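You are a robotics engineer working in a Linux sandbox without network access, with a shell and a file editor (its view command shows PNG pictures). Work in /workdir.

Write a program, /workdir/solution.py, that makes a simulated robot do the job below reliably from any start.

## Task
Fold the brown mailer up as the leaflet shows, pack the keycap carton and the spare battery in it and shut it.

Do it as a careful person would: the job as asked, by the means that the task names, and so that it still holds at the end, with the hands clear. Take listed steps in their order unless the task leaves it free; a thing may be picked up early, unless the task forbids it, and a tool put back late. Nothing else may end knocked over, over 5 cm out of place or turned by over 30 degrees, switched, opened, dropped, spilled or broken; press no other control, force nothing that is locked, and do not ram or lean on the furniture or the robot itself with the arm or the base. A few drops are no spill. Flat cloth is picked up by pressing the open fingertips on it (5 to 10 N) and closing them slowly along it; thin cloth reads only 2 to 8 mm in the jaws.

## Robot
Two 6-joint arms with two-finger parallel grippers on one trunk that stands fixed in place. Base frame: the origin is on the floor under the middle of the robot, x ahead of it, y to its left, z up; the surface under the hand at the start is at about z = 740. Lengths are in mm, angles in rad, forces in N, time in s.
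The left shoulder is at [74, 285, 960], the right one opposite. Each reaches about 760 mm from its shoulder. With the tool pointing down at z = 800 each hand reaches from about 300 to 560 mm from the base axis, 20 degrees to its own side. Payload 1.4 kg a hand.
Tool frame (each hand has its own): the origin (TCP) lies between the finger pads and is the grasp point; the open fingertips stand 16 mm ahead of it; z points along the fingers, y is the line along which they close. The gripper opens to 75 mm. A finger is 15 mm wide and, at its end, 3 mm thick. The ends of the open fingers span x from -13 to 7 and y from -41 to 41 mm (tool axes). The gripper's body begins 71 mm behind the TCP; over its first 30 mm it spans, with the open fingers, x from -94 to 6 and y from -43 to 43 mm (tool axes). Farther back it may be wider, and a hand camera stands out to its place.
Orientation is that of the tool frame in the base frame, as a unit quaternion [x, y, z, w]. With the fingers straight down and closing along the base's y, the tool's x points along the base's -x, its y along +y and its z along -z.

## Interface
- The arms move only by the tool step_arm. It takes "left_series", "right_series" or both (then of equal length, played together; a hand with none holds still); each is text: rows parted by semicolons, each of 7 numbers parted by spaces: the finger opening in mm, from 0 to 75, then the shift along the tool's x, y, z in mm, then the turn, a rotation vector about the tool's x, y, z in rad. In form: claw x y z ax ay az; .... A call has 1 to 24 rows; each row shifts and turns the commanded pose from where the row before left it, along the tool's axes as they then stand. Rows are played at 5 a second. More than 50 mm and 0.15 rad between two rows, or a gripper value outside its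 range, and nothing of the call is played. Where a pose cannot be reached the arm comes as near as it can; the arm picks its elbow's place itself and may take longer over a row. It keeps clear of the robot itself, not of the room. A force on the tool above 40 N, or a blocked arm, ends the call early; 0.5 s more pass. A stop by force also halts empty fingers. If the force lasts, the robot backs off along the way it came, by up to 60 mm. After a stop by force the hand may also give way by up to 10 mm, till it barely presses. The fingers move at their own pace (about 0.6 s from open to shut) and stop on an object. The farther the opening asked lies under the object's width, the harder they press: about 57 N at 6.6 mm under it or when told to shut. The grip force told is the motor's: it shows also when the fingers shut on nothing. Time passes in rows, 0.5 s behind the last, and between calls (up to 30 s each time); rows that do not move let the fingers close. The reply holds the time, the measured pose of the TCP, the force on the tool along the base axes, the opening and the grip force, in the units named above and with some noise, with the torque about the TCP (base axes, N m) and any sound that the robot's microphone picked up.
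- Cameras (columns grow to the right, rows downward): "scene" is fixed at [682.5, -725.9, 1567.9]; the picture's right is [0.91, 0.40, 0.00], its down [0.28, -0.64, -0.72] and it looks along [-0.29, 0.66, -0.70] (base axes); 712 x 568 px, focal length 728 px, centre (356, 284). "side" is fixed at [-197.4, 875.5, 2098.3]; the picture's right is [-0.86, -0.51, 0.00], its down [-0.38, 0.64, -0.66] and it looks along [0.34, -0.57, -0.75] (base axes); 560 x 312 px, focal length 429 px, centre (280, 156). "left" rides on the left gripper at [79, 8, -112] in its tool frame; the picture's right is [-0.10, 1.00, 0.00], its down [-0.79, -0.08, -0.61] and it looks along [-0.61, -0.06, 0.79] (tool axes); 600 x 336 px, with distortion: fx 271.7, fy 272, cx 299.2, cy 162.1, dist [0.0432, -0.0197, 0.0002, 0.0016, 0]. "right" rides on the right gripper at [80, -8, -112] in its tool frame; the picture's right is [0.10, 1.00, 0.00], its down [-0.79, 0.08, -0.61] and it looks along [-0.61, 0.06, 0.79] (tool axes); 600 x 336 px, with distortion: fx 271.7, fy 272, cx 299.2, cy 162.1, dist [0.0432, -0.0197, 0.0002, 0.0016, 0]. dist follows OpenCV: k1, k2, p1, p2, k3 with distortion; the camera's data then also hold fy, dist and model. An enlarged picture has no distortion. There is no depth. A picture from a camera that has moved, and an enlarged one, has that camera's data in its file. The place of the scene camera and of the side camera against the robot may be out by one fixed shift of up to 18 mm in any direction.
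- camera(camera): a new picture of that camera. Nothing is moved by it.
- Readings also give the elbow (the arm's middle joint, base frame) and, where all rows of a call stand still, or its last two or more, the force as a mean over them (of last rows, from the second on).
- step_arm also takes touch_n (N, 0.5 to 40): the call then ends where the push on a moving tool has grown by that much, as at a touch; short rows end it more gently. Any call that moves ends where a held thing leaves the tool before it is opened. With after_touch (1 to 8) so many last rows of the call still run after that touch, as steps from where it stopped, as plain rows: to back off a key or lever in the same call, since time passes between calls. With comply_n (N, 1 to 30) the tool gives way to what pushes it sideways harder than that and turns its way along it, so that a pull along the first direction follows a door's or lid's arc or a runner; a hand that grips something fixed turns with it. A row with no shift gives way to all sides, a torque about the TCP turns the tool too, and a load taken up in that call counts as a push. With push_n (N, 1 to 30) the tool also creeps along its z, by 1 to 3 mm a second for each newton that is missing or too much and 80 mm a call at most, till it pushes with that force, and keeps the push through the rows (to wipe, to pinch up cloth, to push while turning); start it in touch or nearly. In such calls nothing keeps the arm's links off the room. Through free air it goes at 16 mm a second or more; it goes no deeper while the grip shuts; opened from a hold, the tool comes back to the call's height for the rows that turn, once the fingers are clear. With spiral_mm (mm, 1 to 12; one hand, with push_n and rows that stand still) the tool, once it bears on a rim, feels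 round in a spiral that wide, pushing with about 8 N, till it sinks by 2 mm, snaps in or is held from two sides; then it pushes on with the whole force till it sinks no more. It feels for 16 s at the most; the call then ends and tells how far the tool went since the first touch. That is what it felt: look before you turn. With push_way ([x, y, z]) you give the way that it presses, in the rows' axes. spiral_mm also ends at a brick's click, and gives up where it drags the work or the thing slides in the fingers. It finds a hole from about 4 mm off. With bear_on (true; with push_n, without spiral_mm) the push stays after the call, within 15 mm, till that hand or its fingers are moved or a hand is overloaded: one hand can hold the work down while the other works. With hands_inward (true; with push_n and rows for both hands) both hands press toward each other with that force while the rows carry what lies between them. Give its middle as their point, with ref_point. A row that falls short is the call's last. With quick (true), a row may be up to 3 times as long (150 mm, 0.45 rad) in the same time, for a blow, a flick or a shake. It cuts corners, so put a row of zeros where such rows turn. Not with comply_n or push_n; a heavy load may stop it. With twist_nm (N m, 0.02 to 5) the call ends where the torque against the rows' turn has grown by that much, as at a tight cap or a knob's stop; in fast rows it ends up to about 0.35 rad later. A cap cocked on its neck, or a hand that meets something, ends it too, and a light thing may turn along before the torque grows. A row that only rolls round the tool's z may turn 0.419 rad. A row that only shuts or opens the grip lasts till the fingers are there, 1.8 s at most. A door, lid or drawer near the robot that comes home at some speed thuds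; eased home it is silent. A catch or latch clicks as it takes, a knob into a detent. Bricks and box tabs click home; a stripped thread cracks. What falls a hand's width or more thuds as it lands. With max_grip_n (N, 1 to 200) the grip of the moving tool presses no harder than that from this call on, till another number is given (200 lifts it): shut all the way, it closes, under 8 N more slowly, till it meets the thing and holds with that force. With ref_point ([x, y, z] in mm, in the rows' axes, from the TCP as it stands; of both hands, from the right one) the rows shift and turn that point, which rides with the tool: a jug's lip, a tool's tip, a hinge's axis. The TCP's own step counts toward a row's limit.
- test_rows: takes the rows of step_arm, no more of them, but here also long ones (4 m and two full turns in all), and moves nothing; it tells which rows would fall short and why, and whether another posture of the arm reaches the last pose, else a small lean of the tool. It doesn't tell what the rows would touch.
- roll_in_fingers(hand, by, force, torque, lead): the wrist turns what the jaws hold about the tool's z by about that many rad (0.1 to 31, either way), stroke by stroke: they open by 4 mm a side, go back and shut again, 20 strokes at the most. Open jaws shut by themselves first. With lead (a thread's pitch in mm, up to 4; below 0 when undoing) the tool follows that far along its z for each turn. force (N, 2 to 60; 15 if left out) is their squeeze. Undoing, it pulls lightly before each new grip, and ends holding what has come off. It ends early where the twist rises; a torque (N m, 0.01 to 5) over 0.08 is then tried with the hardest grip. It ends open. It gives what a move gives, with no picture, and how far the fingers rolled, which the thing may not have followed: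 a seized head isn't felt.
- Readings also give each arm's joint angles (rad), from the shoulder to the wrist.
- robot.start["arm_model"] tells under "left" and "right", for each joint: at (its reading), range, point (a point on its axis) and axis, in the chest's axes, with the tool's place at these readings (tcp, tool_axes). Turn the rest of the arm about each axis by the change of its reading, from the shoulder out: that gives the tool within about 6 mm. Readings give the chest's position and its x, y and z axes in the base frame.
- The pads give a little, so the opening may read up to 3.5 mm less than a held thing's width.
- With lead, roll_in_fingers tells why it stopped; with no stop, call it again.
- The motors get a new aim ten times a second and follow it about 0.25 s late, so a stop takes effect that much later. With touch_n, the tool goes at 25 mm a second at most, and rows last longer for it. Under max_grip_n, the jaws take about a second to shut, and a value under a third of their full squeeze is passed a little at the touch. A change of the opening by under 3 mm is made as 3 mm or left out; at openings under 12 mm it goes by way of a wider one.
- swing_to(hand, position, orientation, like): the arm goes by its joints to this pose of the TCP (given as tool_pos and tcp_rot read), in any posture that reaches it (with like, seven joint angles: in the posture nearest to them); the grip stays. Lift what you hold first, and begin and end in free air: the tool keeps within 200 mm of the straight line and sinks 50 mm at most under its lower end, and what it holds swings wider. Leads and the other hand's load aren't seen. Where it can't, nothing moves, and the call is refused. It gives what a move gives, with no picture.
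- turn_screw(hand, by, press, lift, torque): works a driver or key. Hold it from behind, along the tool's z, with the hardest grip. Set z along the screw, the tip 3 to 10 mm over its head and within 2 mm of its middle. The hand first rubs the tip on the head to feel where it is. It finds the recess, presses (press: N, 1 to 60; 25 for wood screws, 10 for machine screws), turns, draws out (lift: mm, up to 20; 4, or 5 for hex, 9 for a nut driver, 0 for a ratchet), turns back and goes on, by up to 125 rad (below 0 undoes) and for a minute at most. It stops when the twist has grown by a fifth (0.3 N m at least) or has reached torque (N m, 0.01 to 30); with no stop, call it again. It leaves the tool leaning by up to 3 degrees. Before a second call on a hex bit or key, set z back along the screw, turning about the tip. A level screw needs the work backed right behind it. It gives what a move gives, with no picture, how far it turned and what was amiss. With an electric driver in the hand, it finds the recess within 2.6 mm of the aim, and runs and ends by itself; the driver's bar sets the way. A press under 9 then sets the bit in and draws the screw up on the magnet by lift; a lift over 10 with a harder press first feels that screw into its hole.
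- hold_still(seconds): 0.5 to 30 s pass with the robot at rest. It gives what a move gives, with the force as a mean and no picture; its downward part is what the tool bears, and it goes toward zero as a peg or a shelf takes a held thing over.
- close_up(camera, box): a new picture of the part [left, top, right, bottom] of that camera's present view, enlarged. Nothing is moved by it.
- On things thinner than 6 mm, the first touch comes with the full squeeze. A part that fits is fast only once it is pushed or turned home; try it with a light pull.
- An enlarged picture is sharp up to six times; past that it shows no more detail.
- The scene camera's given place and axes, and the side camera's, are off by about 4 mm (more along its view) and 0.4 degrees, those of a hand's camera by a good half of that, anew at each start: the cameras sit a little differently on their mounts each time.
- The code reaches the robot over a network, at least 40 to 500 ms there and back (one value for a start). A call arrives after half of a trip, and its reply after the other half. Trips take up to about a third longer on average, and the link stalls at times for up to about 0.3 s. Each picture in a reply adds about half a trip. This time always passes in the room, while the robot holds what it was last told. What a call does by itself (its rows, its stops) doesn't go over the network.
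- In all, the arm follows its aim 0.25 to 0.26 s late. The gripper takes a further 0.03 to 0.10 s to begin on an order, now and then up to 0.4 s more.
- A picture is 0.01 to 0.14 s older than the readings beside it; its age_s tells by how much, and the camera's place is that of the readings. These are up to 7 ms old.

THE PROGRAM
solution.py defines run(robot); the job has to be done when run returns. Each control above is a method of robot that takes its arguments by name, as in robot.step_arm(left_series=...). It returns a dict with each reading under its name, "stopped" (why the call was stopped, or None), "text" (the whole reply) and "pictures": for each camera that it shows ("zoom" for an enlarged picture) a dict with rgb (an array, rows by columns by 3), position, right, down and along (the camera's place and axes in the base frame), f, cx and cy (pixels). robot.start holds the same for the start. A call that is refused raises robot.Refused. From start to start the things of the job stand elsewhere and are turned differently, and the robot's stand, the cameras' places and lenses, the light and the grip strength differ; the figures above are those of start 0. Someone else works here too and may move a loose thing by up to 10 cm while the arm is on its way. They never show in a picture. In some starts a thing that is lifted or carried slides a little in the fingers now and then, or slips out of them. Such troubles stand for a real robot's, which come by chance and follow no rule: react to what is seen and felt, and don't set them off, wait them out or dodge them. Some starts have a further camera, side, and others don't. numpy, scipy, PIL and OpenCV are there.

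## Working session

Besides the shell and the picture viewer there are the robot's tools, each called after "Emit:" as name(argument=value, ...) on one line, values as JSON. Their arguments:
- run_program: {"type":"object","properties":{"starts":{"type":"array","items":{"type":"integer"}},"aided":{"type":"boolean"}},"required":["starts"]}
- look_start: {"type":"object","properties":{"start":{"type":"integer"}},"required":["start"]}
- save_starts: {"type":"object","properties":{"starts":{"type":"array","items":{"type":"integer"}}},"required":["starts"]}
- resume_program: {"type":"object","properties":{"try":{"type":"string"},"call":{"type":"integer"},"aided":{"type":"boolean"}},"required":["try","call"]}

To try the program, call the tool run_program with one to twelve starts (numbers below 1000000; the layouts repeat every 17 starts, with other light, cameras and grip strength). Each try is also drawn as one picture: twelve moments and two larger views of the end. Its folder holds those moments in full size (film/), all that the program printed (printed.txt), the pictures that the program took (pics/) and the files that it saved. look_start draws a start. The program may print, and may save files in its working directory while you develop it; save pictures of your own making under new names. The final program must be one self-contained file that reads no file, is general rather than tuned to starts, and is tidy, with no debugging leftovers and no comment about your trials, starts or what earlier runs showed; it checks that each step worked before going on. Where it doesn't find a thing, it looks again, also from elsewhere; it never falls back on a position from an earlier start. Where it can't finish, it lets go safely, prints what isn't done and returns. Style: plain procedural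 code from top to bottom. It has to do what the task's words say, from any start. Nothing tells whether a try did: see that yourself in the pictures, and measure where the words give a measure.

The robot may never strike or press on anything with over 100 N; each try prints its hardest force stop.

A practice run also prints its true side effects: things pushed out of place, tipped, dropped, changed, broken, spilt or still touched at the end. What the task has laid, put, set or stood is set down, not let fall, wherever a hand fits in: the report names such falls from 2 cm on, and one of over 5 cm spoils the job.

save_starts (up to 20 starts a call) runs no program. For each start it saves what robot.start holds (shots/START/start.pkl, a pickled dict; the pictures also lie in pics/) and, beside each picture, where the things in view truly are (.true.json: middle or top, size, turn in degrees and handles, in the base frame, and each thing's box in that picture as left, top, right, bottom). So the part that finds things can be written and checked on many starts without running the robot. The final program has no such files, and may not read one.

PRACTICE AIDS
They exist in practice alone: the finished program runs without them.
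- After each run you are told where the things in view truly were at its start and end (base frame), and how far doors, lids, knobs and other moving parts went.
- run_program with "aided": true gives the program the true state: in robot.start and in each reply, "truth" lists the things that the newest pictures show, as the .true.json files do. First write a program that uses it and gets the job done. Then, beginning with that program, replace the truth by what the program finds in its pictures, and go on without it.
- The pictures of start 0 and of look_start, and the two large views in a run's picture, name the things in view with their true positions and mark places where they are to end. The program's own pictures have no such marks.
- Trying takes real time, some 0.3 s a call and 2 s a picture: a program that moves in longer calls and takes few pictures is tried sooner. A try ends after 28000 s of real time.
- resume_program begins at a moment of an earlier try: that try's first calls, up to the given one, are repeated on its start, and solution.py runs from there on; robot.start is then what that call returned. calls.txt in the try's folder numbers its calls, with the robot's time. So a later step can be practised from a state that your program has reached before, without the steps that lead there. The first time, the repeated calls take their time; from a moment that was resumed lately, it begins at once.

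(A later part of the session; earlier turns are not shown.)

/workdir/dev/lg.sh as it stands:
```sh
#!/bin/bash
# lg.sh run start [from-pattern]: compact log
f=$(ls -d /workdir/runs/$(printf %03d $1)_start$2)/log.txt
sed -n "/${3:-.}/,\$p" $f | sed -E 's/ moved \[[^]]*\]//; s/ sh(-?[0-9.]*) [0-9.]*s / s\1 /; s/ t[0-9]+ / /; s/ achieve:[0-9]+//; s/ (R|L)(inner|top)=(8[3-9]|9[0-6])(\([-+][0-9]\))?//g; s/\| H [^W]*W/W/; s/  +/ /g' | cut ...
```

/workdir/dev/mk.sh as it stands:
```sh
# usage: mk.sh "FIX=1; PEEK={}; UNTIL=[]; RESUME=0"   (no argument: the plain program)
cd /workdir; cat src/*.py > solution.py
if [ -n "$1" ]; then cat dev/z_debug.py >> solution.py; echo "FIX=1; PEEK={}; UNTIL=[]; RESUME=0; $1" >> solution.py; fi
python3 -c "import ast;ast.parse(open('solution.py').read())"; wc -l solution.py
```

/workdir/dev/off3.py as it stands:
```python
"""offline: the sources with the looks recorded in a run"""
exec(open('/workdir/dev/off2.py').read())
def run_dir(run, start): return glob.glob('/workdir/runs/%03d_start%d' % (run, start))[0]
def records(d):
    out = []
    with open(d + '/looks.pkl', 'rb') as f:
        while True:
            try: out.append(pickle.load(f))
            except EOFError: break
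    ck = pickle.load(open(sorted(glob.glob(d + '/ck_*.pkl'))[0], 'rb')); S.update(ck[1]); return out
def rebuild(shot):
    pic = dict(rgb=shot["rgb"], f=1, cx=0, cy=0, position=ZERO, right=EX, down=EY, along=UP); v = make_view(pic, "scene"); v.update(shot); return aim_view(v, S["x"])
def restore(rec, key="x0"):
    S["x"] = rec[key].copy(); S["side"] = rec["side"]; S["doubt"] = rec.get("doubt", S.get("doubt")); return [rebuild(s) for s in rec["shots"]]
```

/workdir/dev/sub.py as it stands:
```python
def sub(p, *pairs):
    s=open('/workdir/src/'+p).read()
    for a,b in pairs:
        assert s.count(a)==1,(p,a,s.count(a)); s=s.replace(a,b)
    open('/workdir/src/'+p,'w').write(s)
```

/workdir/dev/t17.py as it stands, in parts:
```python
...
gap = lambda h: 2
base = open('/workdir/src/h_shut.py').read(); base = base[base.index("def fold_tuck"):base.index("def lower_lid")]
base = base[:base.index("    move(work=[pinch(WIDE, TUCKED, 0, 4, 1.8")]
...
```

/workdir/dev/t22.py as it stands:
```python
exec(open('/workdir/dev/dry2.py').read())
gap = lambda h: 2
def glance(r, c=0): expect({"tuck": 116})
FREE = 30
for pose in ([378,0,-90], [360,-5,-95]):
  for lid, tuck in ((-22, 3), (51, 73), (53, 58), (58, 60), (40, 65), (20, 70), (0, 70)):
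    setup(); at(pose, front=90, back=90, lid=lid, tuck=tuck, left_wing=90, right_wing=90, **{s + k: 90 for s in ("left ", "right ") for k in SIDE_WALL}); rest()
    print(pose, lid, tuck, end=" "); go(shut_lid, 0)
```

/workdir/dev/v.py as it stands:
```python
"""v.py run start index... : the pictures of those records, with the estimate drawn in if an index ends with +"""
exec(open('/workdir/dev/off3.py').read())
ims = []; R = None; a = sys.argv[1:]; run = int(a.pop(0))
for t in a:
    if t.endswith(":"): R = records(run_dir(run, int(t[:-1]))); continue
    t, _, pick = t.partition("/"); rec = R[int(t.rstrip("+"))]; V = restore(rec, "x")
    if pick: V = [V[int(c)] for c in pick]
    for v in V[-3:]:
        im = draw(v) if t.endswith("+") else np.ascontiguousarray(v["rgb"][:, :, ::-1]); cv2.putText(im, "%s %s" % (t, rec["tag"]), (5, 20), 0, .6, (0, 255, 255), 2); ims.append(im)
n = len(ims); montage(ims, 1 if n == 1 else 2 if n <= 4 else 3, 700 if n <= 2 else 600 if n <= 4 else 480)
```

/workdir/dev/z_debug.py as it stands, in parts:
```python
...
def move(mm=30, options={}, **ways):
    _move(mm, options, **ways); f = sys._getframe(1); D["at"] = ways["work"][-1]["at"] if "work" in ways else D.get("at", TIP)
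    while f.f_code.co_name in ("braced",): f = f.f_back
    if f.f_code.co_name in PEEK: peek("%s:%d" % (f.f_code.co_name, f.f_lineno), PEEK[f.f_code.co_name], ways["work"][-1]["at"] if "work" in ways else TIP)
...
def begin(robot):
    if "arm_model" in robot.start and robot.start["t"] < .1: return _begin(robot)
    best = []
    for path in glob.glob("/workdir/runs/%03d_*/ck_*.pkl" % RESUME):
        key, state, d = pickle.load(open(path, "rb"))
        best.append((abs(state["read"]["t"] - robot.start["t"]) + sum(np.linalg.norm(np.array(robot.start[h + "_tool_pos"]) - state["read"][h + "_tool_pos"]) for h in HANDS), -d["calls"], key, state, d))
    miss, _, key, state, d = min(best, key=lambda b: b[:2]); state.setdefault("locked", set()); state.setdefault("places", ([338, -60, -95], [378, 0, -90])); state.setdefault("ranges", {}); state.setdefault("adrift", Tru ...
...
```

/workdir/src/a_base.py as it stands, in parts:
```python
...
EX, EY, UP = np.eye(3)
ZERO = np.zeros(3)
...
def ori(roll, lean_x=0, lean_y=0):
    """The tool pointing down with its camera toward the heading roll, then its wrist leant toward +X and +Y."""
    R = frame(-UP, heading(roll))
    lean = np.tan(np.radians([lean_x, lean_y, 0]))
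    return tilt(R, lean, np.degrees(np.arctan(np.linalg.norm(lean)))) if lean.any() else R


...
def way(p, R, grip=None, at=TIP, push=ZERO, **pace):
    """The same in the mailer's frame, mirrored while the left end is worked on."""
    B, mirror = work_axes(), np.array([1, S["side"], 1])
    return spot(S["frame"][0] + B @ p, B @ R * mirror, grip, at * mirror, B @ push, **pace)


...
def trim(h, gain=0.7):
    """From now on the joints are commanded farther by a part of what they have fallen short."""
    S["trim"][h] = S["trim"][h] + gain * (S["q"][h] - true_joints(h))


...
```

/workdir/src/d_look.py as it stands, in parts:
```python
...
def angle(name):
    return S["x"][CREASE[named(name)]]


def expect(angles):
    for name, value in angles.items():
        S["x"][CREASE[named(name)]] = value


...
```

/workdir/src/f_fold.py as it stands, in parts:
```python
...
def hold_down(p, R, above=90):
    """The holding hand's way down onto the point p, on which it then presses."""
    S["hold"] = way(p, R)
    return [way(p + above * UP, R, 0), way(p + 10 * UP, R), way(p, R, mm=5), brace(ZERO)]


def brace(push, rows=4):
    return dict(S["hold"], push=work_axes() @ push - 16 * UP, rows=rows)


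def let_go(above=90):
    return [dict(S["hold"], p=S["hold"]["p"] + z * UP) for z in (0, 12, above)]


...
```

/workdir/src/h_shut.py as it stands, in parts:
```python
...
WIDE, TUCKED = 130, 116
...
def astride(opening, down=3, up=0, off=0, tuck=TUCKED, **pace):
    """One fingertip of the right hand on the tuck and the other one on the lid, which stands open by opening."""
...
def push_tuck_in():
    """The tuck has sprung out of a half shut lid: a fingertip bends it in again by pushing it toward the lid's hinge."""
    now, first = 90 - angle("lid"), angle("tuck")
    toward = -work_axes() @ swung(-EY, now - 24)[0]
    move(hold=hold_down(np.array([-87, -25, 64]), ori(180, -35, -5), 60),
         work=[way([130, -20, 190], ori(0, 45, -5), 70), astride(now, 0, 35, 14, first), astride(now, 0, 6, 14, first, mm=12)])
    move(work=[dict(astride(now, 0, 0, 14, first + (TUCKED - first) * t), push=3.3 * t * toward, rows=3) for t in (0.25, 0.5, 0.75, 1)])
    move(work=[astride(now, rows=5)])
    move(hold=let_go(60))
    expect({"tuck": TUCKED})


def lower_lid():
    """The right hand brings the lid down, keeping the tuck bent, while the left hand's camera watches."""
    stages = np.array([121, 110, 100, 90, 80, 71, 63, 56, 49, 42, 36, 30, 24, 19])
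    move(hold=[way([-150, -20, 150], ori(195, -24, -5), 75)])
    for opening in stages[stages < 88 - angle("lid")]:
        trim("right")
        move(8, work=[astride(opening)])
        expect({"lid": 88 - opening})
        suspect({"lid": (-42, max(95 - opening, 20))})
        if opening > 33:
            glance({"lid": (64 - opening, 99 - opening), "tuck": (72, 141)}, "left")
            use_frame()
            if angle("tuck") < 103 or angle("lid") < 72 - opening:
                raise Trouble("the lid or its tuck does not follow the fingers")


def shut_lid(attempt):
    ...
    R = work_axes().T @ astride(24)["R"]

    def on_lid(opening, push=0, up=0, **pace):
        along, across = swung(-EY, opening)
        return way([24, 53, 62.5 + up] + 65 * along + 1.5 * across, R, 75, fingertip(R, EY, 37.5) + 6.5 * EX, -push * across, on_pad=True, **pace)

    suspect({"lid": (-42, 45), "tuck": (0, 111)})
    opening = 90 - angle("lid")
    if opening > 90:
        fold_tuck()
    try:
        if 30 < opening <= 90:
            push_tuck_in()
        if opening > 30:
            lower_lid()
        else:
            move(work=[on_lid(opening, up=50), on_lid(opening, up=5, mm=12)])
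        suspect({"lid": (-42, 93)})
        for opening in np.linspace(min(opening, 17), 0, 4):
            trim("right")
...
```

View /workdir/pics/v.png

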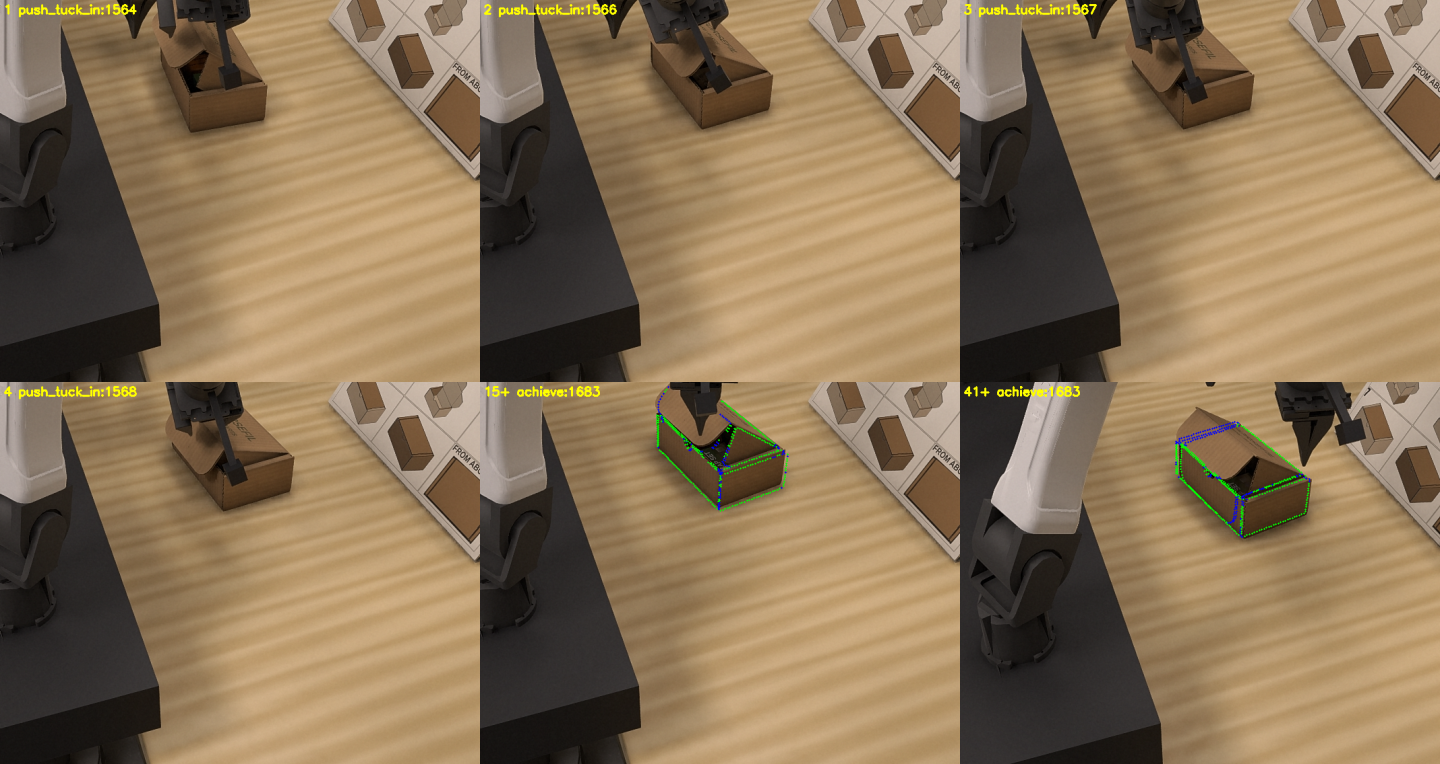

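```bash
cd /workdir; cat > /tmp/e.py <<'E'
exec(open('dev/sub.py').read())
sub('h_shut.py',
('''a fingertip bends it in again by pushing it toward the lid's hinge."""''', '''a fingertip pushes it toward the hinge, while the other hand backs the mailer."""'''),
('''    move(hold=hold_down(np.array([-87, -25, 64]), ori(180, -35, -5), 60),
         work=[way([130, -20, 190], ori(0, 45, -5), 70), astride(now, 0, 35, 14, first), astride(now, 0, 6, 14, first, mm=12)])
    move(work=[dict(astride(now, 0, 0, 14, first + (TUCKED - first) * t), push=3.3 * t * toward, rows=3) for t in (0.25, 0.5, 0.75, 1)])
    move(work=[astride(now, rows=5)])
    move(hold=let_go(60))
''', '''    R = ori(180, -50, 20)
    backing = [way([-150, 70, 150], R, 0), way([-40, 80, 100], R), way([22, 72, 48], R), way([22, 59, 48], R, mm=5)]
    move(hold=backing, work=[way([130, -20, 190], ori(0, 45, -5), 70), astride(now, 0, 35, 14, first), astride(now, 0, 6, 14, first, mm=12)])
    parts = np.linspace(0.2, 1, 5)
    move(work=[dict(astride(now, 0, 0, 14, first + (TUCKED - first) * t), push=3.3 * t * toward, rows=3) for t in parts],
         hold=[dict(backing[-1], push=-3.3 * t * toward * [1, 1, 0], rows=3) for t in parts])
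    move(work=[astride(now, rows=5)], hold=[dict(backing[-1], rows=5)])
    move(hold=backing[2::-1])
'''))
E
python3 /tmp/e.py; python3 dev/t22.py 2>&1 | grep -v "fold_tuck\|lower_lid:15[89]\|shut_lid:" | cut -c1-150 | head -30
sed -i 's|glob.glob("/workdir/runs/%03d_\*/ck_\*.pkl" % RESUME)|glob.glob(globals().get("CK") or "/workdir/runs/%03d_*/ck_*.pkl" % RESUME)|' dev/z_debug.py; grep -c '"CK"' dev/z_debug.py
```

```text
[378, 0, -90] -22 3 shut_lid 1
[378, 0, -90] 51 73 shut_lid 1
  push_tuck_in:1566 rows 17 l:lid 3@16
  push_tuck_in:1568 rows 15 CMD14@14 r:tuck 1@14 l:lid 3@0
  push_tuck_in:1570 rows 5 CMD22@0 r:tuck -0@2 l:lid 3@0
[378, 0, -90] 53 58 shut_lid 1
  push_tuck_in:1566 rows 17 gap25@16 CMD25@16 l:lid 3@16
  push_tuck_in:1568 rows 15 CMD15@14 r:tuck -0@12 l:lid 3@0
  push_tuck_in:1570 rows 5 CMD23@0 r:tuck -0@0 l:lid 3@0
[378, 0, -90] 58 60 shut_lid 1
  push_tuck_in:1566 rows 17 l:lid 3@16
  push_tuck_in:1568 rows 15 CMD19@14 r:tuck 0@14 l:lid 3@0
  push_tuck_in:1570 rows 5 r:tuck -0@0 l:lid 3@0
[378, 0, -90] 40 65 shut_lid 1
  push_tuck_in:1566 rows 17 l:lid 3@16
  push_tuck_in:1568 rows 15 gap19@6 CMD7@14 r:tuck -0@14 l:lid 3@0
  push_tuck_in:1570 rows 5 CMD14@0 r:tuck -1@2 l:lid 3@0
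[378, 0, -90] 20 70 shut_lid 1
  push_tuck_in:1566 rows 17 gap25@16 CMD25@16 l:lid 0@16
  push_tuck_in:1568 rows 15 gap13@12 CMD9@12 r:tuck -1@12 l:lid 0@0
  push_tuck_in:1570 rows 5 gap15@0 CMD8@0 r:tuck -1@0 l:lid 0@0 r:lid 4@4
  push_tuck_in:1571 rows 8 gap24@0
[378, 0, -90] 0 70 shut_lid 1
  push_tuck_in:1566 rows 17 l:lid -1@16 l:tuck -1@16 l:leftwing 2@16
  push_tuck_in:1568 rows 15 gap12@14 CMD12@14 l:lid -1@0 r:tuck -1@12 l:tuck -1@0 l:leftwing 2@0
  push_tuck_in:1570 rows 5 gap6@2 CMD13@0 l:lid -1@0 l:tuck -1@0 r:lid -1@4 r:tuck -1@2 l:leftwing 2@0
  push_tuck_in:1571 rows 8 gap14@0 CMD21@0 l:lid 0@0 l:leftwing 2@2 l:tuck 3@0
[360, -5, -95] -22 3 shut_lid 1
[360, -5, -95] 51 73 shut_lid 1
  push_tuck_in:1566 rows 17 l-lim0.03(j3) l:lid 3@16
1
```

```bash
cd /workdir; for R in "-50, 35" "-40, 35" "-55, 45"; do sed -i "s/    R = ori(180, -[0-9]*, [0-9]*)\$/    R = ori(180, $R)/" src/h_shut.py; echo "== $R"; python3 dev/t22.py 2>&1 | grep  "push_tuck_in\|TROUBLE" | grep "gap\|CMD\|lim\|l:\|TROU" | cut -c1-110 | head -12; done
```

```text
== -50, 35
  TROUBLE the left arm cannot reach [('shut_lid', 1605), ('push_tuck_in', 1566)]
  TROUBLE the left arm cannot reach [('shut_lid', 1605), ('push_tuck_in', 1566)]
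  TROUBLE the left arm cannot reach [('shut_lid', 1605), ('push_tuck_in', 1566)]
  TROUBLE the left arm cannot reach [('shut_lid', 1605), ('push_tuck_in', 1566)]
  TROUBLE the left arm cannot reach [('shut_lid', 1605), ('push_tuck_in', 1566)]
  TROUBLE the left arm cannot reach [('shut_lid', 1605), ('push_tuck_in', 1566)]
  TROUBLE the left arm cannot reach [('shut_lid', 1605), ('push_tuck_in', 1566)]
  TROUBLE the left arm cannot reach [('shut_lid', 1605), ('push_tuck_in', 1566)]
  TROUBLE the left arm cannot reach [('shut_lid', 1605), ('push_tuck_in', 1566)]
  TROUBLE the left arm cannot reach [('shut_lid', 1605), ('push_tuck_in', 1566)]
  TROUBLE the left arm cannot reach [('shut_lid', 1605), ('push_tuck_in', 1566)]
  TROUBLE the left arm cannot reach [('shut_lid', 1605), ('push_tuck_in', 1566)]
== -40, 35
  TROUBLE the left arm cannot reach [('shut_lid', 1605), ('push_tuck_in', 1566)]
  TROUBLE the left arm cannot reach [('shut_lid', 1605), ('push_tuck_in', 1566)]
  TROUBLE the left arm cannot reach [('shut_lid', 1605), ('push_tuck_in', 1566)]
  TROUBLE the left arm cannot reach [('shut_lid', 1605), ('push_tuck_in', 1566)]
  TROUBLE the left arm cannot reach [('shut_lid', 1605), ('push_tuck_in', 1566)]
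  TROUBLE the left arm cannot reach [('shut_lid', 1605), ('push_tuck_in', 1566)]
  TROUBLE the left arm cannot reach [('shut_lid', 1605), ('push_tuck_in', 1566)]
  TROUBLE the left arm cannot reach [('shut_lid', 1605), ('push_tuck_in', 1566)]
  TROUBLE the left arm cannot reach [('shut_lid', 1605), ('push_tuck_in', 1566)]
  TROUBLE the left arm cannot reach [('shut_lid', 1605), ('push_tuck_in', 1566)]
  TROUBLE the left arm cannot reach [('shut_lid', 1605), ('push_tuck_in', 1566)]
  TROUBLE the left arm cannot reach [('shut_lid', 1605), ('push_tuck_in', 1566)]
== -55, 45
  TROUBLE the left arm cannot reach [('shut_lid', 1605), ('push_tuck_in', 1566)]
  TROUBLE the left arm cannot reach [('shut_lid', 1605), ('push_tuck_in', 1566)]
  TROUBLE the left arm cannot reach [('shut_lid', 1605), ('push_tuck_in', 1566)]
  TROUBLE the left arm cannot reach [('shut_lid', 1605), ('push_tuck_in', 1566)]
  TROUBLE the left arm cannot reach [('shut_lid', 1605), ('push_tuck_in', 1566)]
  TROUBLE the left arm cannot reach [('shut_lid', 1605), ('push_tuck_in', 1566)]
  TROUBLE the left arm cannot reach [('shut_lid', 1605), ('push_tuck_in', 1566)]
  TROUBLE the left arm cannot reach [('shut_lid', 1605), ('push_tuck_in', 1566)]
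  TROUBLE the left arm cannot reach [('shut_lid', 1605), ('push_tuck_in', 1566)]
  TROUBLE the left arm cannot reach [('shut_lid', 1605), ('push_tuck_in', 1566)]
  TROUBLE the left arm cannot reach [('shut_lid', 1605), ('push_tuck_in', 1566)]
  TROUBLE the left arm cannot reach [('shut_lid', 1605), ('push_tuck_in', 1566)]
```

```bash
cd /workdir; cat > /tmp/e.py <<'E'
exec(open('dev/sub.py').read())
s = open('src/h_shut.py').read()
a, b = s.index("    R = ori(180, -55, 45)"), s.index('''    expect({"tuck": TUCKED})''')
s = s[:a] + '''    move(hold=[way([-130, -20, 140], ori(230, -20, -15))] + hold_down(np.array([-86, -10, 64]), ori(270, -22, -20), 60),
         work=[way([130, -20, 190], ori(0, 45, -5), 70), astride(now, 0, 35, 14, first), astride(now, 0, 6, 14, first, mm=12)])
    parts = np.linspace(0.2, 1, 5)
    move(work=[dict(astride(now, 0, 0, 14, first + (TUCKED - first) * t), push=3 * t * toward, rows=3) for t in parts],
         hold=[brace(-2 * t * EY, 3) for t in parts])
    move(work=[astride(now, rows=5)], hold=[brace(ZERO, 5)])
    move(hold=let_go(60))
''' + s[b:]
s = s.replace("while the other hand backs the mailer", "while the other hand holds the mailer").replace("opening > 90", "opening > 85").replace("opening <= 90", "opening <= 85")
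open('src/h_shut.py', 'w').write(s)
E
python3 /tmp/e.py; python3 dev/t22.py 2>&1 | grep  "push_tuck_in\|TROUBLE" | grep "gap\|CMD\|lim\|l:\|TROU" | cut -c1-110 | head -12; bash dev/mk.sh 'FIX=0; PEEK=dict(push_tuck_in=("scene",), lower_lid=("left",), shut_lid=("left",)); CK="/workdir/runs/085_start11/ck_322.pkl"'
```

```text
  push_tuck_in:1564 rows 21 l:tuck 5@16
  push_tuck_in:1567 rows 15 x180 r:tuck -1@12 l:tuck 5@0
  push_tuck_in:1569 rows 5 r:tuck -1@0 r:lid 4@4 l:tuck 5@0
  push_tuck_in:1570 rows 7 l:tuck 5@0
  push_tuck_in:1564 rows 21 l:tuck 5@16
  push_tuck_in:1567 rows 15 x175 r:tuck -1@12 l:tuck 5@0
  push_tuck_in:1569 rows 5 x177 r:tuck -1@0 r:lid 4@4 l:tuck 5@0
  push_tuck_in:1570 rows 7 l:tuck 5@0
1861 solution.py
```

Emit:
resume_program(try="085_start11", call=372, aided=true)

```text
start 11: the program ran to its end; ended at 734 s after 48 calls; force stops 0; side effects: none; picture: runs/088_start11/film.png
truly, at the start (base frame, mm): brown mailer middle [321.0, -63.0, 741.0], turned -106.0 degrees; keycap carton middle [354.0, -374.0, 748.0], turned 54.0 degrees; brown mailer inside top [325.0, -64.0, 743.0], turned -106.0 degrees; spare battery middle [235.0, 229.0, 749.0], turned -121.0 degrees; brown mailer left front ear middle [270.0, 64.0, 741.0], turned to -0.0 degrees (shut 90.0, open 0.0); brown mailer front wall middle [240.0, -40.0, 741.0], turned to 0.0 degrees (shut 90.0, open 0.0); brown mailer left outer wall middle [353.0, 52.0, 741.0], turned to -0.0 degrees (shut 90.0, open 0.0); brown mailer left wall top middle [362.0, 84.0, 741.0], turned to 0.0 degrees (shut 90.0, open 0.0); brown mailer right wall top middle [280.0, -210.0, 741.0], turned to 0.0 degrees (shut 90.0, open 0.0); brown mailer right inner wall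 middle [271.0, -242.0, 741.0], turned to 0.0 degrees (shut 90.0, open 0.0); brown mailer right outer wall middle [289.0, -177.0, 741.0], turned to -0.0 degrees (shut 90.0, open 0.0); brown mailer right back ear middle [372.0, -190.0, 741.0], turned to 0.0 degrees (shut 90.0, open 0.0); brown mailer left inner wall middle [371.0, 117.0, 741.0], turned to 0.0 degrees (shut 90.0, open 0.0); brown mailer left back ear middle [431.0, 20.0, 741.0], turned to 0.0 degrees (shut 90.0, open 0.0); brown mailer right lid wing middle [456.0, -204.0, 741.0], turned to 0.0 degrees (shut 90.0, open 0.0); brown mailer back wall middle [403.0, -86.0, 741.0], turned to -0.0 degrees (shut 90.0, open 0.0)
truly, at the end (base frame, mm): brown mailer middle [377.0, -1.0, 741.0], turned -91.0 degrees; spare battery middle [378.0, 51.0, 752.0], turned -178.0 degrees; brown mailer left wall top middle [378.0, 84.0, 803.0], turned to 87.5 degrees (shut 90.0, open 0.0); brown mailer right wall top middle [376.0, -86.0, 803.0], turned to 85.6 degrees (shut 90.0, open 0.0); brown mailer left lid wing middle [379.0, 76.0, 778.0], turned to 90.2 degrees (shut 90.0, open 0.0); brown mailer right lid wing middle [377.0, -78.0, 778.0], turned to 89.5 degrees (shut 90.0, open 0.0); brown mailer left outer wall middle [378.0, 87.0, 772.0], turned to 89.5 degrees (shut 90.0, open 0.0); brown mailer right outer wall middle [376.0, -90.0, 772.0], turned to 89.6 degrees (shut 90.0, open 0.0); brown mailer left inner wall middle [378.0, 80.0, 773.0], turned to 91.9 degrees (shut 90.0, open 0.0); brown mailer right inner wall middle [376.0, -83.0, 773.0], turned to 93.7 degrees (shut 90.0, open 0.0); brown mailer lid middle [378.0, -1.0, 800.0], turned to 91.5 degrees (shut 90.0, open 0.0); brown mailer front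 wall middle [323.0, -1.0, 772.0], turned to 89.4 degrees (shut 90.0, open 0.0); brown mailer tuck flap middle [326.0, -1.0, 771.0], turned to 88.1 degrees (shut 90.0, open 0.0); brown mailer back wall middle [431.0, -2.0, 772.0], turned to 91.0 degrees (shut 90.0, open 0.0); mailer leaflet middle [721.0, -82.0, 873.0], turned -91.0 degrees
truly, parts that move: brown mailer left front ear turns from 90 (shut) to 0 (open) degrees: -0 at the start, -0 to -0 on the way, -0 at the end; brown mailer front wall turns from 90 (shut) to 0 (open) degrees: 0 at the start, 0 to 90.8 on the way, 89.4 at the end; brown mailer left outer wall turns from 90 (shut) to 0 (open) degrees: -0 at the start, -0 to 90.4 on the way, 89.5 at the end; brown mailer left wall top turns from 90 (shut) to 0 (open) degrees: 0 at the start, 0 to 87.5 on the way, 87.5 at the end; brown mailer right wall top turns from 90 (shut) to 0 (open) degrees: 0 at the start, 0 to 85.7 on the way, 85.6 at the end; brown mailer right inner wall turns from 90 (shut) to 0 (open) degrees: 0 at the start, 0 to 93.7 on the way, 93.7 at the end; brown mailer right outer wall turns from 90 (shut) to 0 (open) degrees: -0 at the start, -0 to 89.6 on the way, 89.6 at the end; brown mailer right back ear turns from 90 (shut) to 0 (open) degrees: 0 at the start, 0 to 0 on the way, 0 at the end
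```

```bash
cd /workdir; W=200 dev/lg.sh 88 11 | head -32
```

```text
resumed achieve shut the lid L 322 miss 88.7
 anchored [ 1. 0. -1.] [ 1. -1. -2.] -> [-1. 2. -1.] [-1. -0. -1.]
 look0 #331 late:1831 s0.76 box [361 -4 -94] err [ 0.2 -0.8 -0.6] Router=90 Rwing=90 back=91 lid=51 Louter=90 front=91 tuck=73 Lwing=90 
== achieve shut the lid L #331 t686
 peek1 #333 push_tuck_in:1564 box [-1 0] +1 W 26 -58 116 (0.1 -0.1 0.5) g67 lag 2 -2 -2
 peek2 #335 push_tuck_in:1567 box [-1 0] +1 back=89 lid=56 tuck=112 W 26 -38 98 (-1.7 3.9 -2.1) g52 lag 2 -0 -0
 peek3 #337 push_tuck_in:1569 box [-1 1] +1 lid=59 tuck=105 W 26 -41 95 (0.1 1.4 -1.9) g40 lag 2 -4 -3
 peek4 #339 push_tuck_in:1570 box [-1 1] +2 W 22 -22 102 (-0.1 1.4 -2.1) g40 lag 2 -4 -3
 peek5 #341 lower_lid:1577 box [-1 2] +2 W 22 -22 102 (-0.2 1.4 -2.3) g40 lag 2 -4 -3
 peek6 #343 lower_lid:1580 box [0 8] +2 tuck=104 W 26 -37 93 (-1.7 2.0 -3.6) g40 lag 2 2 -0
 look7 #344 lower_lid:1584 s0.76 box [367 -5 -93] err [-2.5 -0.9 -0.6] lid=61(-2) tuck=104 W 26 -37 93 (-1.7 2.0 -3.6) g40 lag 2 2 -0
 peek8 #346 lower_lid:1580 box [0 8] +3 lid=65 W 25 -39 85 (-0.3 0.9 -1.9) g39 lag 1 2 -1
 peek9 #348 lower_lid:1580 box [0 8] +3 lid=71 W 25 -41 78 (-1.0 1.1 -2.8) g38 lag 1 2 -1
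 peek10 #350 lower_lid:1580 box [0 8] +3 lid=74 tuck=101 W 25 -42 74 (-1.2 0.6 -2.6) g38 lag 1 3 1
 peek11 #352 shut_lid:1612 box [1 6] +2 back=91 lid=85 tuck=94 W 27 -23 73 (-0.6 -0.5 -2.1) g75 lag 3 -14 -10
 peek12 #354 shut_lid:1612 box [1 6] +2 lid=87 tuck=92 W 27 -20 69 (-1.3 0.7 -2.1) g75 lag 3 -9 -8
 peek13 #356 shut_lid:1612 box [0 6] +2 lid=89 tuck=90 W 26 -15 66 (-1.4 1.1 -2.0) g75 lag 2 -4 -4
 peek14 #358 shut_lid:1612 box [0 6] +2 lid=92 tuck=88 W 24 -11 64 (0.1 0.2 -0.4) g75 lag -0 1 -0
 peek15 #360 shut_lid:1613 box [0 6] +2 W 21 -10 66 (1.9 -1.4 -5.4) g75 lag -3 2 2
 peek16 #363 shut_lid:1619 box [0 6] +2 W 65 -61 158 (0.1 -0.2 0.4) g75 lag 0 0 -0
 look17 #367 s0.56 box [374 -6 -91] err [ 0.9 -1. -0. ] lid=92 tuck=88(-2) 
The mailer is folded, packed and shut.
 peek18 #370 end box [0 6] +2 W 115 -20 145 (-0.2 0.1 -0.2) g0 lag 0 -0 -0
done calls 370 real 64
```

```bash
cd /workdir; cat > /tmp/e.py <<'E'
exec(open('dev/sub.py').read())
sub('h_shut.py',
('''    move(work=[astride(now, rows=5)], hold=[brace(ZERO, 5)])
    move(hold=let_go(60))
    expect({"tuck": TUCKED})
''', '''    for opening in np.linspace(now, 19, int(now / 7)):
        move(8, work=[dict(astride(opening), push=2.5 * toward - 1.5 * UP)])
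        trim("right")
    move(hold=let_go(60), work=[astride(19, rows=5)])
'''),
('''    stages = np.array([121, 110, 100, 90, 80, 71, 63, 56, 49, 42, 36, 30, 24, 19])
''', ''),
('''stages[stages < 88 - angle("lid")]:''', '''(121, 110, 100, 90, 80, 71, 63, 56, 49, 42, 36, 30, 24, 19):'''),
('''        if 30 < opening <= 85:
            push_tuck_in()
        if opening > 30:
            lower_lid()
''', '''        if opening > 85:
            lower_lid()
        elif opening > 30:
            push_tuck_in()
'''))
E
python3 /tmp/e.py; grep -h " look.* \(achieve\|handle\|slide_mailer\|make_room\)" runs/08[2-5]_*/log.txt | grep -o "sh-\?[0-9.]*" | cut -c3- | sort -n | awk '{a[NR]=$1} END{print NR, a[1],a[2],a[3],a[4],a[5],a[6],a[7],a[8],a[int(NR*.1)],a[int(NR*.5)]}';  bash dev/mk.sh 'FIX=0; PEEK=dict(push_tuck_in=("scene",), lower_lid=("left",), shut_lid=("left",)); CK="/workdir/runs/085_start11/ck_322.pkl"'
```

```text
231 -0.02 -0.00 0.02 0.04 0.04 0.07 0.08 0.12 0.36 0.61
1861 solution.py
```

Emit:
resume_program(try="085_start11", call=372, aided=true)

```text
start 11: the program ran to its end; ended at 732 s after 45 calls; force stops 0; side effects: none; picture: runs/089_start11/film.png
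truly, at the start (base frame, mm): brown mailer middle [321.0, -63.0, 741.0], turned -106.0 degrees; keycap carton middle [354.0, -374.0, 748.0], turned 54.0 degrees; brown mailer inside top [325.0, -64.0, 743.0], turned -106.0 degrees; spare battery middle [235.0, 229.0, 749.0], turned -121.0 degrees; brown mailer left front ear middle [270.0, 64.0, 741.0], turned to -0.0 degrees (shut 90.0, open 0.0); brown mailer front wall middle [240.0, -40.0, 741.0], turned to 0.0 degrees (shut 90.0, open 0.0); brown mailer left outer wall middle [353.0, 52.0, 741.0], turned to -0.0 degrees (shut 90.0, open 0.0); brown mailer left wall top middle [362.0, 84.0, 741.0], turned to 0.0 degrees (shut 90.0, open 0.0); brown mailer right wall top middle [280.0, -210.0, 741.0], turned to 0.0 degrees (shut 90.0, open 0.0); brown mailer right inner wall middle [271.0, -242.0, 741.0], turned to 0.0 degrees (shut 90.0, open 0.0); brown mailer right outer wall middle [289.0, -177.0, 741.0], turned to -0.0 degrees (shut 90.0, open 0.0); brown mailer right back ear middle [372.0, -190.0, 741.0], turned to 0.0 degrees (shut 90.0, open 0.0); brown mailer left inner wall middle [371.0, 117.0, 741.0], turned to 0.0 degrees (shut 90.0, open 0.0); brown mailer left back ear middle [431.0, 20.0, 741.0], turned to 0.0 degrees (shut 90.0, open 0.0); brown mailer right lid wing middle [456.0, -204.0, 741.0], turned to 0.0 degrees (shut 90.0, open 0.0); brown mailer back wall middle [403.0, -86.0, 741.0], turned to -0.0 degrees (shut 90.0, open 0.0)
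truly, at the end (base frame, mm): brown mailer middle [366.0, 1.0, 741.0], turned -93.0 degrees; spare battery middle [368.0, 53.0, 752.0], turned -180.0 degrees; brown mailer right wall top middle [362.0, -84.0, 803.0], turned to 85.6 degrees (shut 90.0, open 0.0); brown mailer left wall top middle [369.0, 86.0, 803.0], turned to 87.5 degrees (shut 90.0, open 0.0); brown mailer right lid wing middle [363.0, -76.0, 778.0], turned to 89.5 degrees (shut 90.0, open 0.0); brown mailer left lid wing middle [370.0, 78.0, 778.0], turned to 90.2 degrees (shut 90.0, open 0.0); brown mailer right outer wall middle [362.0, -87.0, 772.0], turned to 89.6 degrees (shut 90.0, open 0.0); brown mailer left outer wall middle [370.0, 89.0, 772.0], turned to 89.5 degrees (shut 90.0, open 0.0); brown mailer right inner wall middle [362.0, -80.0, 773.0], turned to 93.7 degrees (shut 90.0, open 0.0); brown mailer left inner wall middle [369.0, 82.0, 773.0], turned to 91.9 degrees (shut 90.0, open 0.0); brown mailer lid middle [366.0, 1.0, 800.0], turned to 91.5 degrees (shut 90.0, open 0.0); brown mailer front wall middle [311.0, 3.0, 772.0], turned to 89.4 degrees (shut 90.0, open 0.0); brown mailer tuck flap middle [314.0, 3.0, 771.0], turned to 88.1 degrees (shut 90.0, open 0.0); brown mailer back wall middle [419.0, -1.0, 772.0], turned to 91.0 degrees (shut 90.0, open 0.0); mailer leaflet middle [721.0, -82.0, 873.0], turned -91.0 degrees
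truly, parts that move: brown mailer left front ear turns from 90 (shut) to 0 (open) degrees: -0 at the start, -0 to 89.7 on the way, 89.5 at the end; brown mailer front wall turns from 90 (shut) to 0 (open) degrees: 0 at the start, 0 to 90.8 on the way, 89.4 at the end; brown mailer left outer wall turns from 90 (shut) to 0 (open) degrees: -0 at the start, -0 to 90.4 on the way, 89.5 at the end; brown mailer left wall top turns from 90 (shut) to 0 (open) degrees: 0 at the start, 0 to 87.5 on the way, 87.5 at the end; brown mailer right wall top turns from 90 (shut) to 0 (open) degrees: 0 at the start, 0 to 85.7 on the way, 85.6 at the end; brown mailer right inner wall turns from 90 (shut) to 0 (open) degrees: 0 at the start, 0 to 93.7 on the way, 93.7 at the end; brown mailer right outer wall turns from 90 (shut) to 0 (open) degrees: -0 at the start, -0 to 89.6 on the way, 89.6 at the end; brown mailer right back ear turns from 90 (shut) to 0 (open) degrees: 0 at the start, 0 to 0 on the way, 0 at the end
```

```bash
cd /workdir; W=200 dev/lg.sh 89 11 | sed -n 5,30p
```

```text
 peek1 #333 push_tuck_in:1564 box [-1 0] +1 W 25 -58 116 (0.3 -0.0 0.6) g67 lag 1 -2 -2
 peek2 #335 push_tuck_in:1567 box [-1 1] +1 back=89 lid=57 tuck=110 W 26 -38 96 (-1.1 3.6 -1.4) g52 lag 2 -1 -1
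 peek3 #337 push_tuck_in:1570 box [-1 1] +2 lid=59 W 26 -38 95 (0.5 2.0 -0.6) g41 lag 2 -0 -3
 peek4 #339 push_tuck_in:1570 box [-1 1] +2 lid=63 W 26 -40 89 (-0.1 2.3 -1.2) g38 lag 2 -0 -2
 peek5 #341 push_tuck_in:1570 box [-1 1] +2 lid=65 W 26 -41 85 (-1.9 3.2 -3.4) g38 lag 2 1 0
 peek6 #343 push_tuck_in:1570 box [-1 1] +2 lid=69 W 25 -43 79 (-1.2 2.4 -2.2) g38 lag 1 1 0
 peek7 #345 push_tuck_in:1570 box [-1 2] +2 lid=74 tuck=108 W 25 -44 73 (-2.2 2.9 -3.2) g38 lag 1 0 0
 peek8 #347 push_tuck_in:1572 box [-1 2] +2 lid=77 tuck=104 W 24 -47 70 (-0.2 0.9 -1.7) g38 lag 0 -3 -3
 peek9 #349 shut_lid:1612 box [-1 1] +1 back=91 lid=82 Lfe=90 tuck=96 W 26 -20 76 (0.1 -0.5 -1.3) g75 lag 2 -11 -7
 peek10 #351 shut_lid:1612 box [-1 1] +1 W 25 -12 74 (0.6 -1.0 -0.3) g75 lag 1 -1 -2
 peek11 #353 shut_lid:1612 box [-1 1] +1 W 22 -9 73 (0.4 -0.7 -0.7) g75 lag -2 2 3
 peek12 #355 shut_lid:1612 box [-1 1] +1 lid=88 tuck=91 W 22 -9 67 (0.9 -0.7 -0.7) g75 lag -2 3 3
 peek13 #357 shut_lid:1613 box [-1 1] +1 lid=92 tuck=88 W 21 -11 66 (3.4 -2.8 -4.5) g75 lag -3 1 2
 peek14 #360 shut_lid:1619 box [-1 1] +1 W 64 -61 157 (1.6 -1.1 2.2) g75 lag -1 0 -2
 look15 #364 s0.63 box [362 -4 -93] err [ 0. -0.8 0.2] lid=92 tuck=88(-2) 
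The mailer is folded, packed and shut.
 peek16 #367 end box [-1 1] +1 W 115 -20 145 (0.2 -0.3 0.5) g0 lag 0 -0 -0
done calls 367 real 71
```

```bash
cd /workdir; grep " look.* \(achieve\|handle\|slide_mailer\|make_room\)" runs/08[25]_*/log.txt | awk '{for(i=1;i<=NF;i++) if($i ~ /^sh-?[0-9]/){v=substr($i,3)+0; if(v<0.42) print}}' | sed 's|runs/||; s|/log.txt||; s/  */ /g' | cut -c1-190 | head -30
```

```text
082_start0: look15 #150 t291 slide_mailer:954 sh0.25 2.6s box [374 -12 -90] moved [ -4 -12 0] err [0.8 0.1 0.1] lid=-21(+7) 
082_start0: look16 #159 t305 slide_mailer:954 sh0.32 2.6s box [377 0 -90] moved [-1 0 0] err [0.2 0.7 0.5] 
082_start12: look14 #158 t307 slide_mailer:954 sh0.04 2.8s box [368 -20 -89] moved [-10 -20 1] err [ 1.4 -0.1 -0.6] lid=-22(+5) Rbe=-14(-3) 
082_start12: look15 #167 t322 slide_mailer:954 sh0.15 2.4s box [376 -4 -90] moved [-2 -4 0] err [ 1. 0.7 -0.1] lid=-22(+7) 
082_start12: look19 #228 t474 achieve:1607 sh0.41 0.7s box [375 -5 -90] moved [ 0 -1 0] err [ 0.6 -0.5 -0.4] Rfe=90 Router=90 lid=-20(-2) Rtop=89 Rinner=90 
082_start15: look14 #150 t274 slide_mailer:954 sh0.12 2.6s box [372 -5 -90] moved [-6 -5 0] err [1. 0.6 0.9] lid=-20(+9)! 
082_start2: look10 #116 t179 achieve:1607 sh0.35 3.0s box [340 -59 -94] moved [2 0 0] err [-0.5 1. -0.2] front=86 Lfe=-10 Rfe=-10 
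082_start2: look12 #133 t235 achieve:1607 sh0.33 4.1s box [344 -59 -92] moved [ 5 -1 2] err [-0.5 1.1 0.2] Rbe=-11(-6) lid=-21(-4) Lbe=-11(-3) 
082_start2: look13 #143 t253 slide_mailer:954 sh-0.02 2.6s box [372 -9 -91] moved [-6 -9 -1] err [-0.2 1.6 0.6] Rbe=-11(-7) 
082_start2: look14 #152 t266 slide_mailer:954 sh-0.00 2.7s box [377 -1 -90] moved [-1 -1 0] err [0.4 1.9 0.3] Rbe=-11(-4) lid=-21(+7) 
082_start2: look15 #168 t309 achieve:1607 sh0.27 5.6s box [392 1 -83] moved [15 2 7] err [5.3 1. 1.4] Rbe=94(+5) front=86(-3) Rfe=11(-15)! 
082_start2: look16 #180 t348 achieve:1607 sh0.38 4.3s box [387 0 -84] moved [-5 -1 -1] err [0.4 0.4 0.5] Rbe=94 Rfe=93 
082_start2: look17 #196 t392 achieve:1607 sh0.37 4.4s box [387 0 -84] moved [0 0 0] err [0.2 0.4 0.5] Lfe=93 Lbe=92 
082_start2: look18 #202 t403 achieve:1607 sh0.38 3.0s box [387 0 -84] moved [0 0 0] err [-0.7 0.2 0.5] Router=0(+4) 
082_start2: look19 #208 t413 achieve:1607 sh0.40 2.9s box [387 0 -84] moved [0 0 0] err [-0.6 0.9 0.5] Router=0(+2) 
082_start2: look20 #214 t423 achieve:1607 sh0.38 2.9s box [387 -1 -84] moved [0 0 0] err [-0.5 0.7 0.5] Router=0 
082_start2: look21 #220 t433 achieve:1607 sh0.36 3.0s box [388 -1 -84] moved [0 0 0] err [-0.3 0.4 0.5] Router=0(+3) 
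082_start7: look17 #185 t384 slide_mailer:954 sh0.25 2.2s box [372 -12 -90] moved [ -6 -12 0] err [ 1.8 -0.6 0.8] lid=-20(+7) 
085_start0: look11 #119 t226 slide_mailer:964 sh0.25 2.1s box [374 -11 -90] moved [ -4 -11 0] err [ 0.5 -0.2 0.5] lid=-22(+6) 
085_start0: look12 #127 t238 slide_mailer:964 sh0.33 2.2s box [376 -3 -90] moved [-2 -3 0] err [ 1.3 -0. 0.6] 
085_start11: look9 #109 t211 slide_mailer:964 sh0.36 2.4s box [373 -10 -91] moved [ -5 -10 -1] err [ 1.7 -1. -0.4] lid=-21(+6) 
085_start12: look12 #148 t266 slide_mailer:964 sh0.04 2.2s box [366 -21 -91] moved [-12 -21 -1] err [ 0.5 0.1 -0.3] lid=-21(+7) Rbe=-12(-3) 
085_start12: look13 #157 t280 slide_mailer:964 sh0.08 2.2s box [376 -6 -91] moved [-2 -6 -1] err [ 1.1 -0.8 -0.8] 
085_start2: look9 #109 t170 achieve:1635 sh0.35 3.5s box [338 -58 -94] moved [ 4 -2 2] err [-0.8 0.1 0.4] front=86 Lfe=-10 Rfe=-10 
085_start2: look11 #126 t226 achieve:1635 sh0.34 6.1s box [342 -58 -92] moved [ 5 -2 2] err [-0.8 0.7 -0.1] Rbe=-12(-2) lid=-22 Lbe=-12 
085_start2: look12 #137 t247 slide_mailer:964 sh0.02 2.1s box [371 -10 -91] moved [ -7 -10 -1] err [0.4 0.8 0.5] lid=-22(+6) 
085_start2: look13 #146 t260 slide_mailer:964 sh0.07 2.2s box [377 -1 -90] moved [-1 -1 0] err [-0.1 1.3 0.3] 
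085_start2: look14 #162 t302 achieve:1635 sh0.39 5.5s box [376 -1 -90] moved [ 0 -1 0] err [-0.6 0.7 0.2] Rbe=91 Rfe=96 
085_start2: look17 #207 t414 achieve:1635 sh0.40 2.9s box [377 -1 -90] moved [0 0 0] err [0. 1.2 0.4] lid=-21(-3) Rinner=94(-4) Rtop=85(+5) Router=90 Rfe=90 
085_start2: look19 #232 t467 achieve:1635 sh0.40 0.9s box [378 -1 -91] moved [ 1 0 -1] err [-0.9 1.1 0.7] Rinner=94(-4) Rtop=85(+5) Lfe=90 Louter=90 Lbe=90 Ltop=87(+3) Linner=92(-2) 
```

```bash
cd /workdir; python3 dev/v.py 85 2: 13+ 11+/0; sed -n 110,215p src/c_see.py
```

```text
def edge_offsets(view, uv, along, width):
    """How far across each of the model's edges the picture shows one, within about width pixels; and how surely."""
    offsets_tried = np.arange(-np.ceil(3 * width) - 1, np.ceil(3 * width) + 1.1, 0.5)
    probes = uv[:, None] + offsets_tried[:, None] * (along[:, ::-1] * [1, -1])[:, None]
    profile = sum(sample(view["colour"], probes + k * along[:, None]) for k in (-2, 0, 2)) / 3
    strength = np.linalg.norm(profile[:, 4:] - profile[:, :-4], axis=2) * ~view["dark"][pixel(view, probes[:, 2:-2])]
    strength = np.minimum(strength, 0.5) ** 2
    weight = (strength / (strength.max(1, keepdims=True) + 0.01)) ** 1.5 * np.exp(-0.5 * (offsets_tried[2:-2] / width) ** 2)
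    total = weight.sum(1)
    return weight @ offsets_tried[2:-2] / (total + 1e-9), total / (total + 0.3)


def edge_rows(view, x, width, seen_at=None):
    """The edges' misses in pixels, their weights, and how they change with the estimate."""
    panel, points, uv, along = in_picture(view, x)
    across = along[:, ::-1] * [1, -1]
    if seen_at is None:
        miss, weight = edge_offsets(view, uv, along, width)
        weight = weight / np.sqrt(1 + (2 * miss / width) ** 2)
    else:
        miss, weight = ((project(view, carry(points, x[BOX:BOX + 3], seen_at))[0] - uv) * across).sum(1), np.ones(len(uv))
    slope = np.stack([((project(view, points + 0.1 * e)[0] - uv) * across).sum(1) for e in np.eye(3)], 1) * 10
    wrench = np.hstack([slope, cross(points, slope)])
    Q, t = panel_poses(x)
    creases = [twist(Q[i] @ [out[1], -out[0], 0], Q[i] @ [*at, 1.5] + t[i]) for i, (_, at, out, _) in list(enumerate(PANELS.values()))[1:]]
    J, k = np.zeros((len(uv), SIZE)), SLOT[view["camera"]]
    J[:, k:k + len(view["twists"])] = -wrench @ view["twists"].T
    J[:, BOX:BOX + 3] = np.c_[slope[:, :2], wrench @ twist(UP, t[0])]
    J[:, BOX + 3:] = wrench @ np.array(creases).T * CARRIED[panel]
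    return J, miss, weight / max(width, 2) ** 2


def carry(points, old, new):
    """Points that ride along as the mailer goes from one pose to another."""
    return (points - [old[0], old[1], 0]) @ turn(UP, new[2] - old[2]).T + [new[0], new[1], 0]


def fit(views, doubt, widths=(3, 3, 2, 2, 1.5, 1.5, 1, 1, 1), learn=False):
    """Draws the estimate onto the pictures' edges; doubt is how far the mailer's pose and angles may be out."""
    count = SIZE + 6 * len(views)
    prior = np.diag(1 / np.r_[np.ones(BOX), doubt, np.repeat([view["doubt"] for view in views], 6)] ** 2)
    prior[:BOX, :BOX] = np.linalg.inv(S["doubt"])
    first = np.r_[S["x"], np.zeros(count - SIZE)]
    x = first.copy()
    for width in widths:
        H, pull = prior.copy(), prior @ (first - x)
        for i, view in enumerate(views):
            own, k = slice(SIZE + 6 * i, SIZE + 6 * i + 6), SLOT[view["camera"]] + 6 * (view["camera"] in HANDS)
            rows, miss, weight = edge_rows(aim_view(view, x, x[own]), x, width, view.get("seen at") if width > 4 else None)
            J = np.hstack([rows, np.zeros((len(rows), count - SIZE))])
            J[:, own] = rows[:, k:k + 6]
            H += J.T @ (J * weight[:, None])
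            pull += J.T @ (weight * miss)
        x += np.linalg.solve(H, pull)
    spread = np.linalg.inv(H)
    S["x"][BOX:] = x[BOX:SIZE]
    if learn:
        S["x"][:BOX], S["doubt"] = x[:BOX], spread[:BOX, :BOX]
    return np.sqrt(np.diag(spread))[BOX:SIZE]


def evidence(view, reach):
    """For each direction, from -1 to 1 at each pixel: does an edge run that way within reach pixels?"""
    if reach not in view:
        smooth = cv2.GaussianBlur(view["colour"], (0, 0), 0.8)
        dx, dy = cv2.Sobel(smooth, -1, 1, 0) / 8, cv2.Sobel(smooth, -1, 0, 1) / 8
        xx, xy, yy = [cv2.GaussianBlur((a * b).sum(2) * ~view["dark"], (0, 0), 1.2) for a, b in ((dx, dx), (dx, dy), (dy, dy))]
        maps = []
        for c, s in zip(*cos_sin(np.arange(BINS) * 360 / BINS)):
            lined_up = np.sqrt(np.maximum(float(c) * (yy - xx) - 2 * float(s) * xy - 0.6 * (xx + yy), 0) / 0.4)
            near = cv2.dilate(lined_up, cv2.getStructuringElement(cv2.MORPH_ELLIPSE, (2 * reach - 1,) * 2))
            maps.append(cv2.GaussianBlur(np.clip(np.log2(near / 0.025 + 1e-3), -1, 1), (0, 0), 0.5 * reach))
        view[reach] = np.array(maps)
    return view[reach]


def direction_bin(along):
    return np.round(np.arctan2(along[..., 1], along[..., 0]) / np.pi * BINS).astype(int) % BINS


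def agreement(views, x, reach=2):
    """For each panel, the edge evidence along it and the number of its points in view."""
    total, count = np.zeros(len(NAMES)), np.zeros(len(NAMES))
    for view in views:
        panel, _, uv, along = in_picture(view, x)
        total += np.bincount(panel, evidence(view, reach)[(direction_bin(along), *pixel(view, uv))], len(NAMES))
        count += np.bincount(panel, minlength=len(NAMES))
    return total, count


def top_view(view, image, grid):
    uv, ok = project(view, grid)
    return sample(image, uv), ok


def table_grid(height, cell):
    x, y = np.meshgrid(np.arange(0, 900, cell), np.arange(-750, 750, cell), indexing="ij")
    return np.dstack([x, y, np.full(x.shape, TABLE + height)])


def outline_scores(view, yaws, cell=4):
    """How well the flat blank's outline fits this picture, for each yaw and each place of its middle on the table."""
    colour, ok = top_view(view, cv2.GaussianBlur(view["colour"], (0, 0), 1), table_grid(2, cell))
    card = cv2.GaussianBlur(colour @ np.float32([-0.5, 1, -0.5]), (0, 0), 1)
    slope = np.dstack([cv2.Sobel(card, -1, 0, 1), cv2.Sobel(card, -1, 1, 0)]) / 8
```

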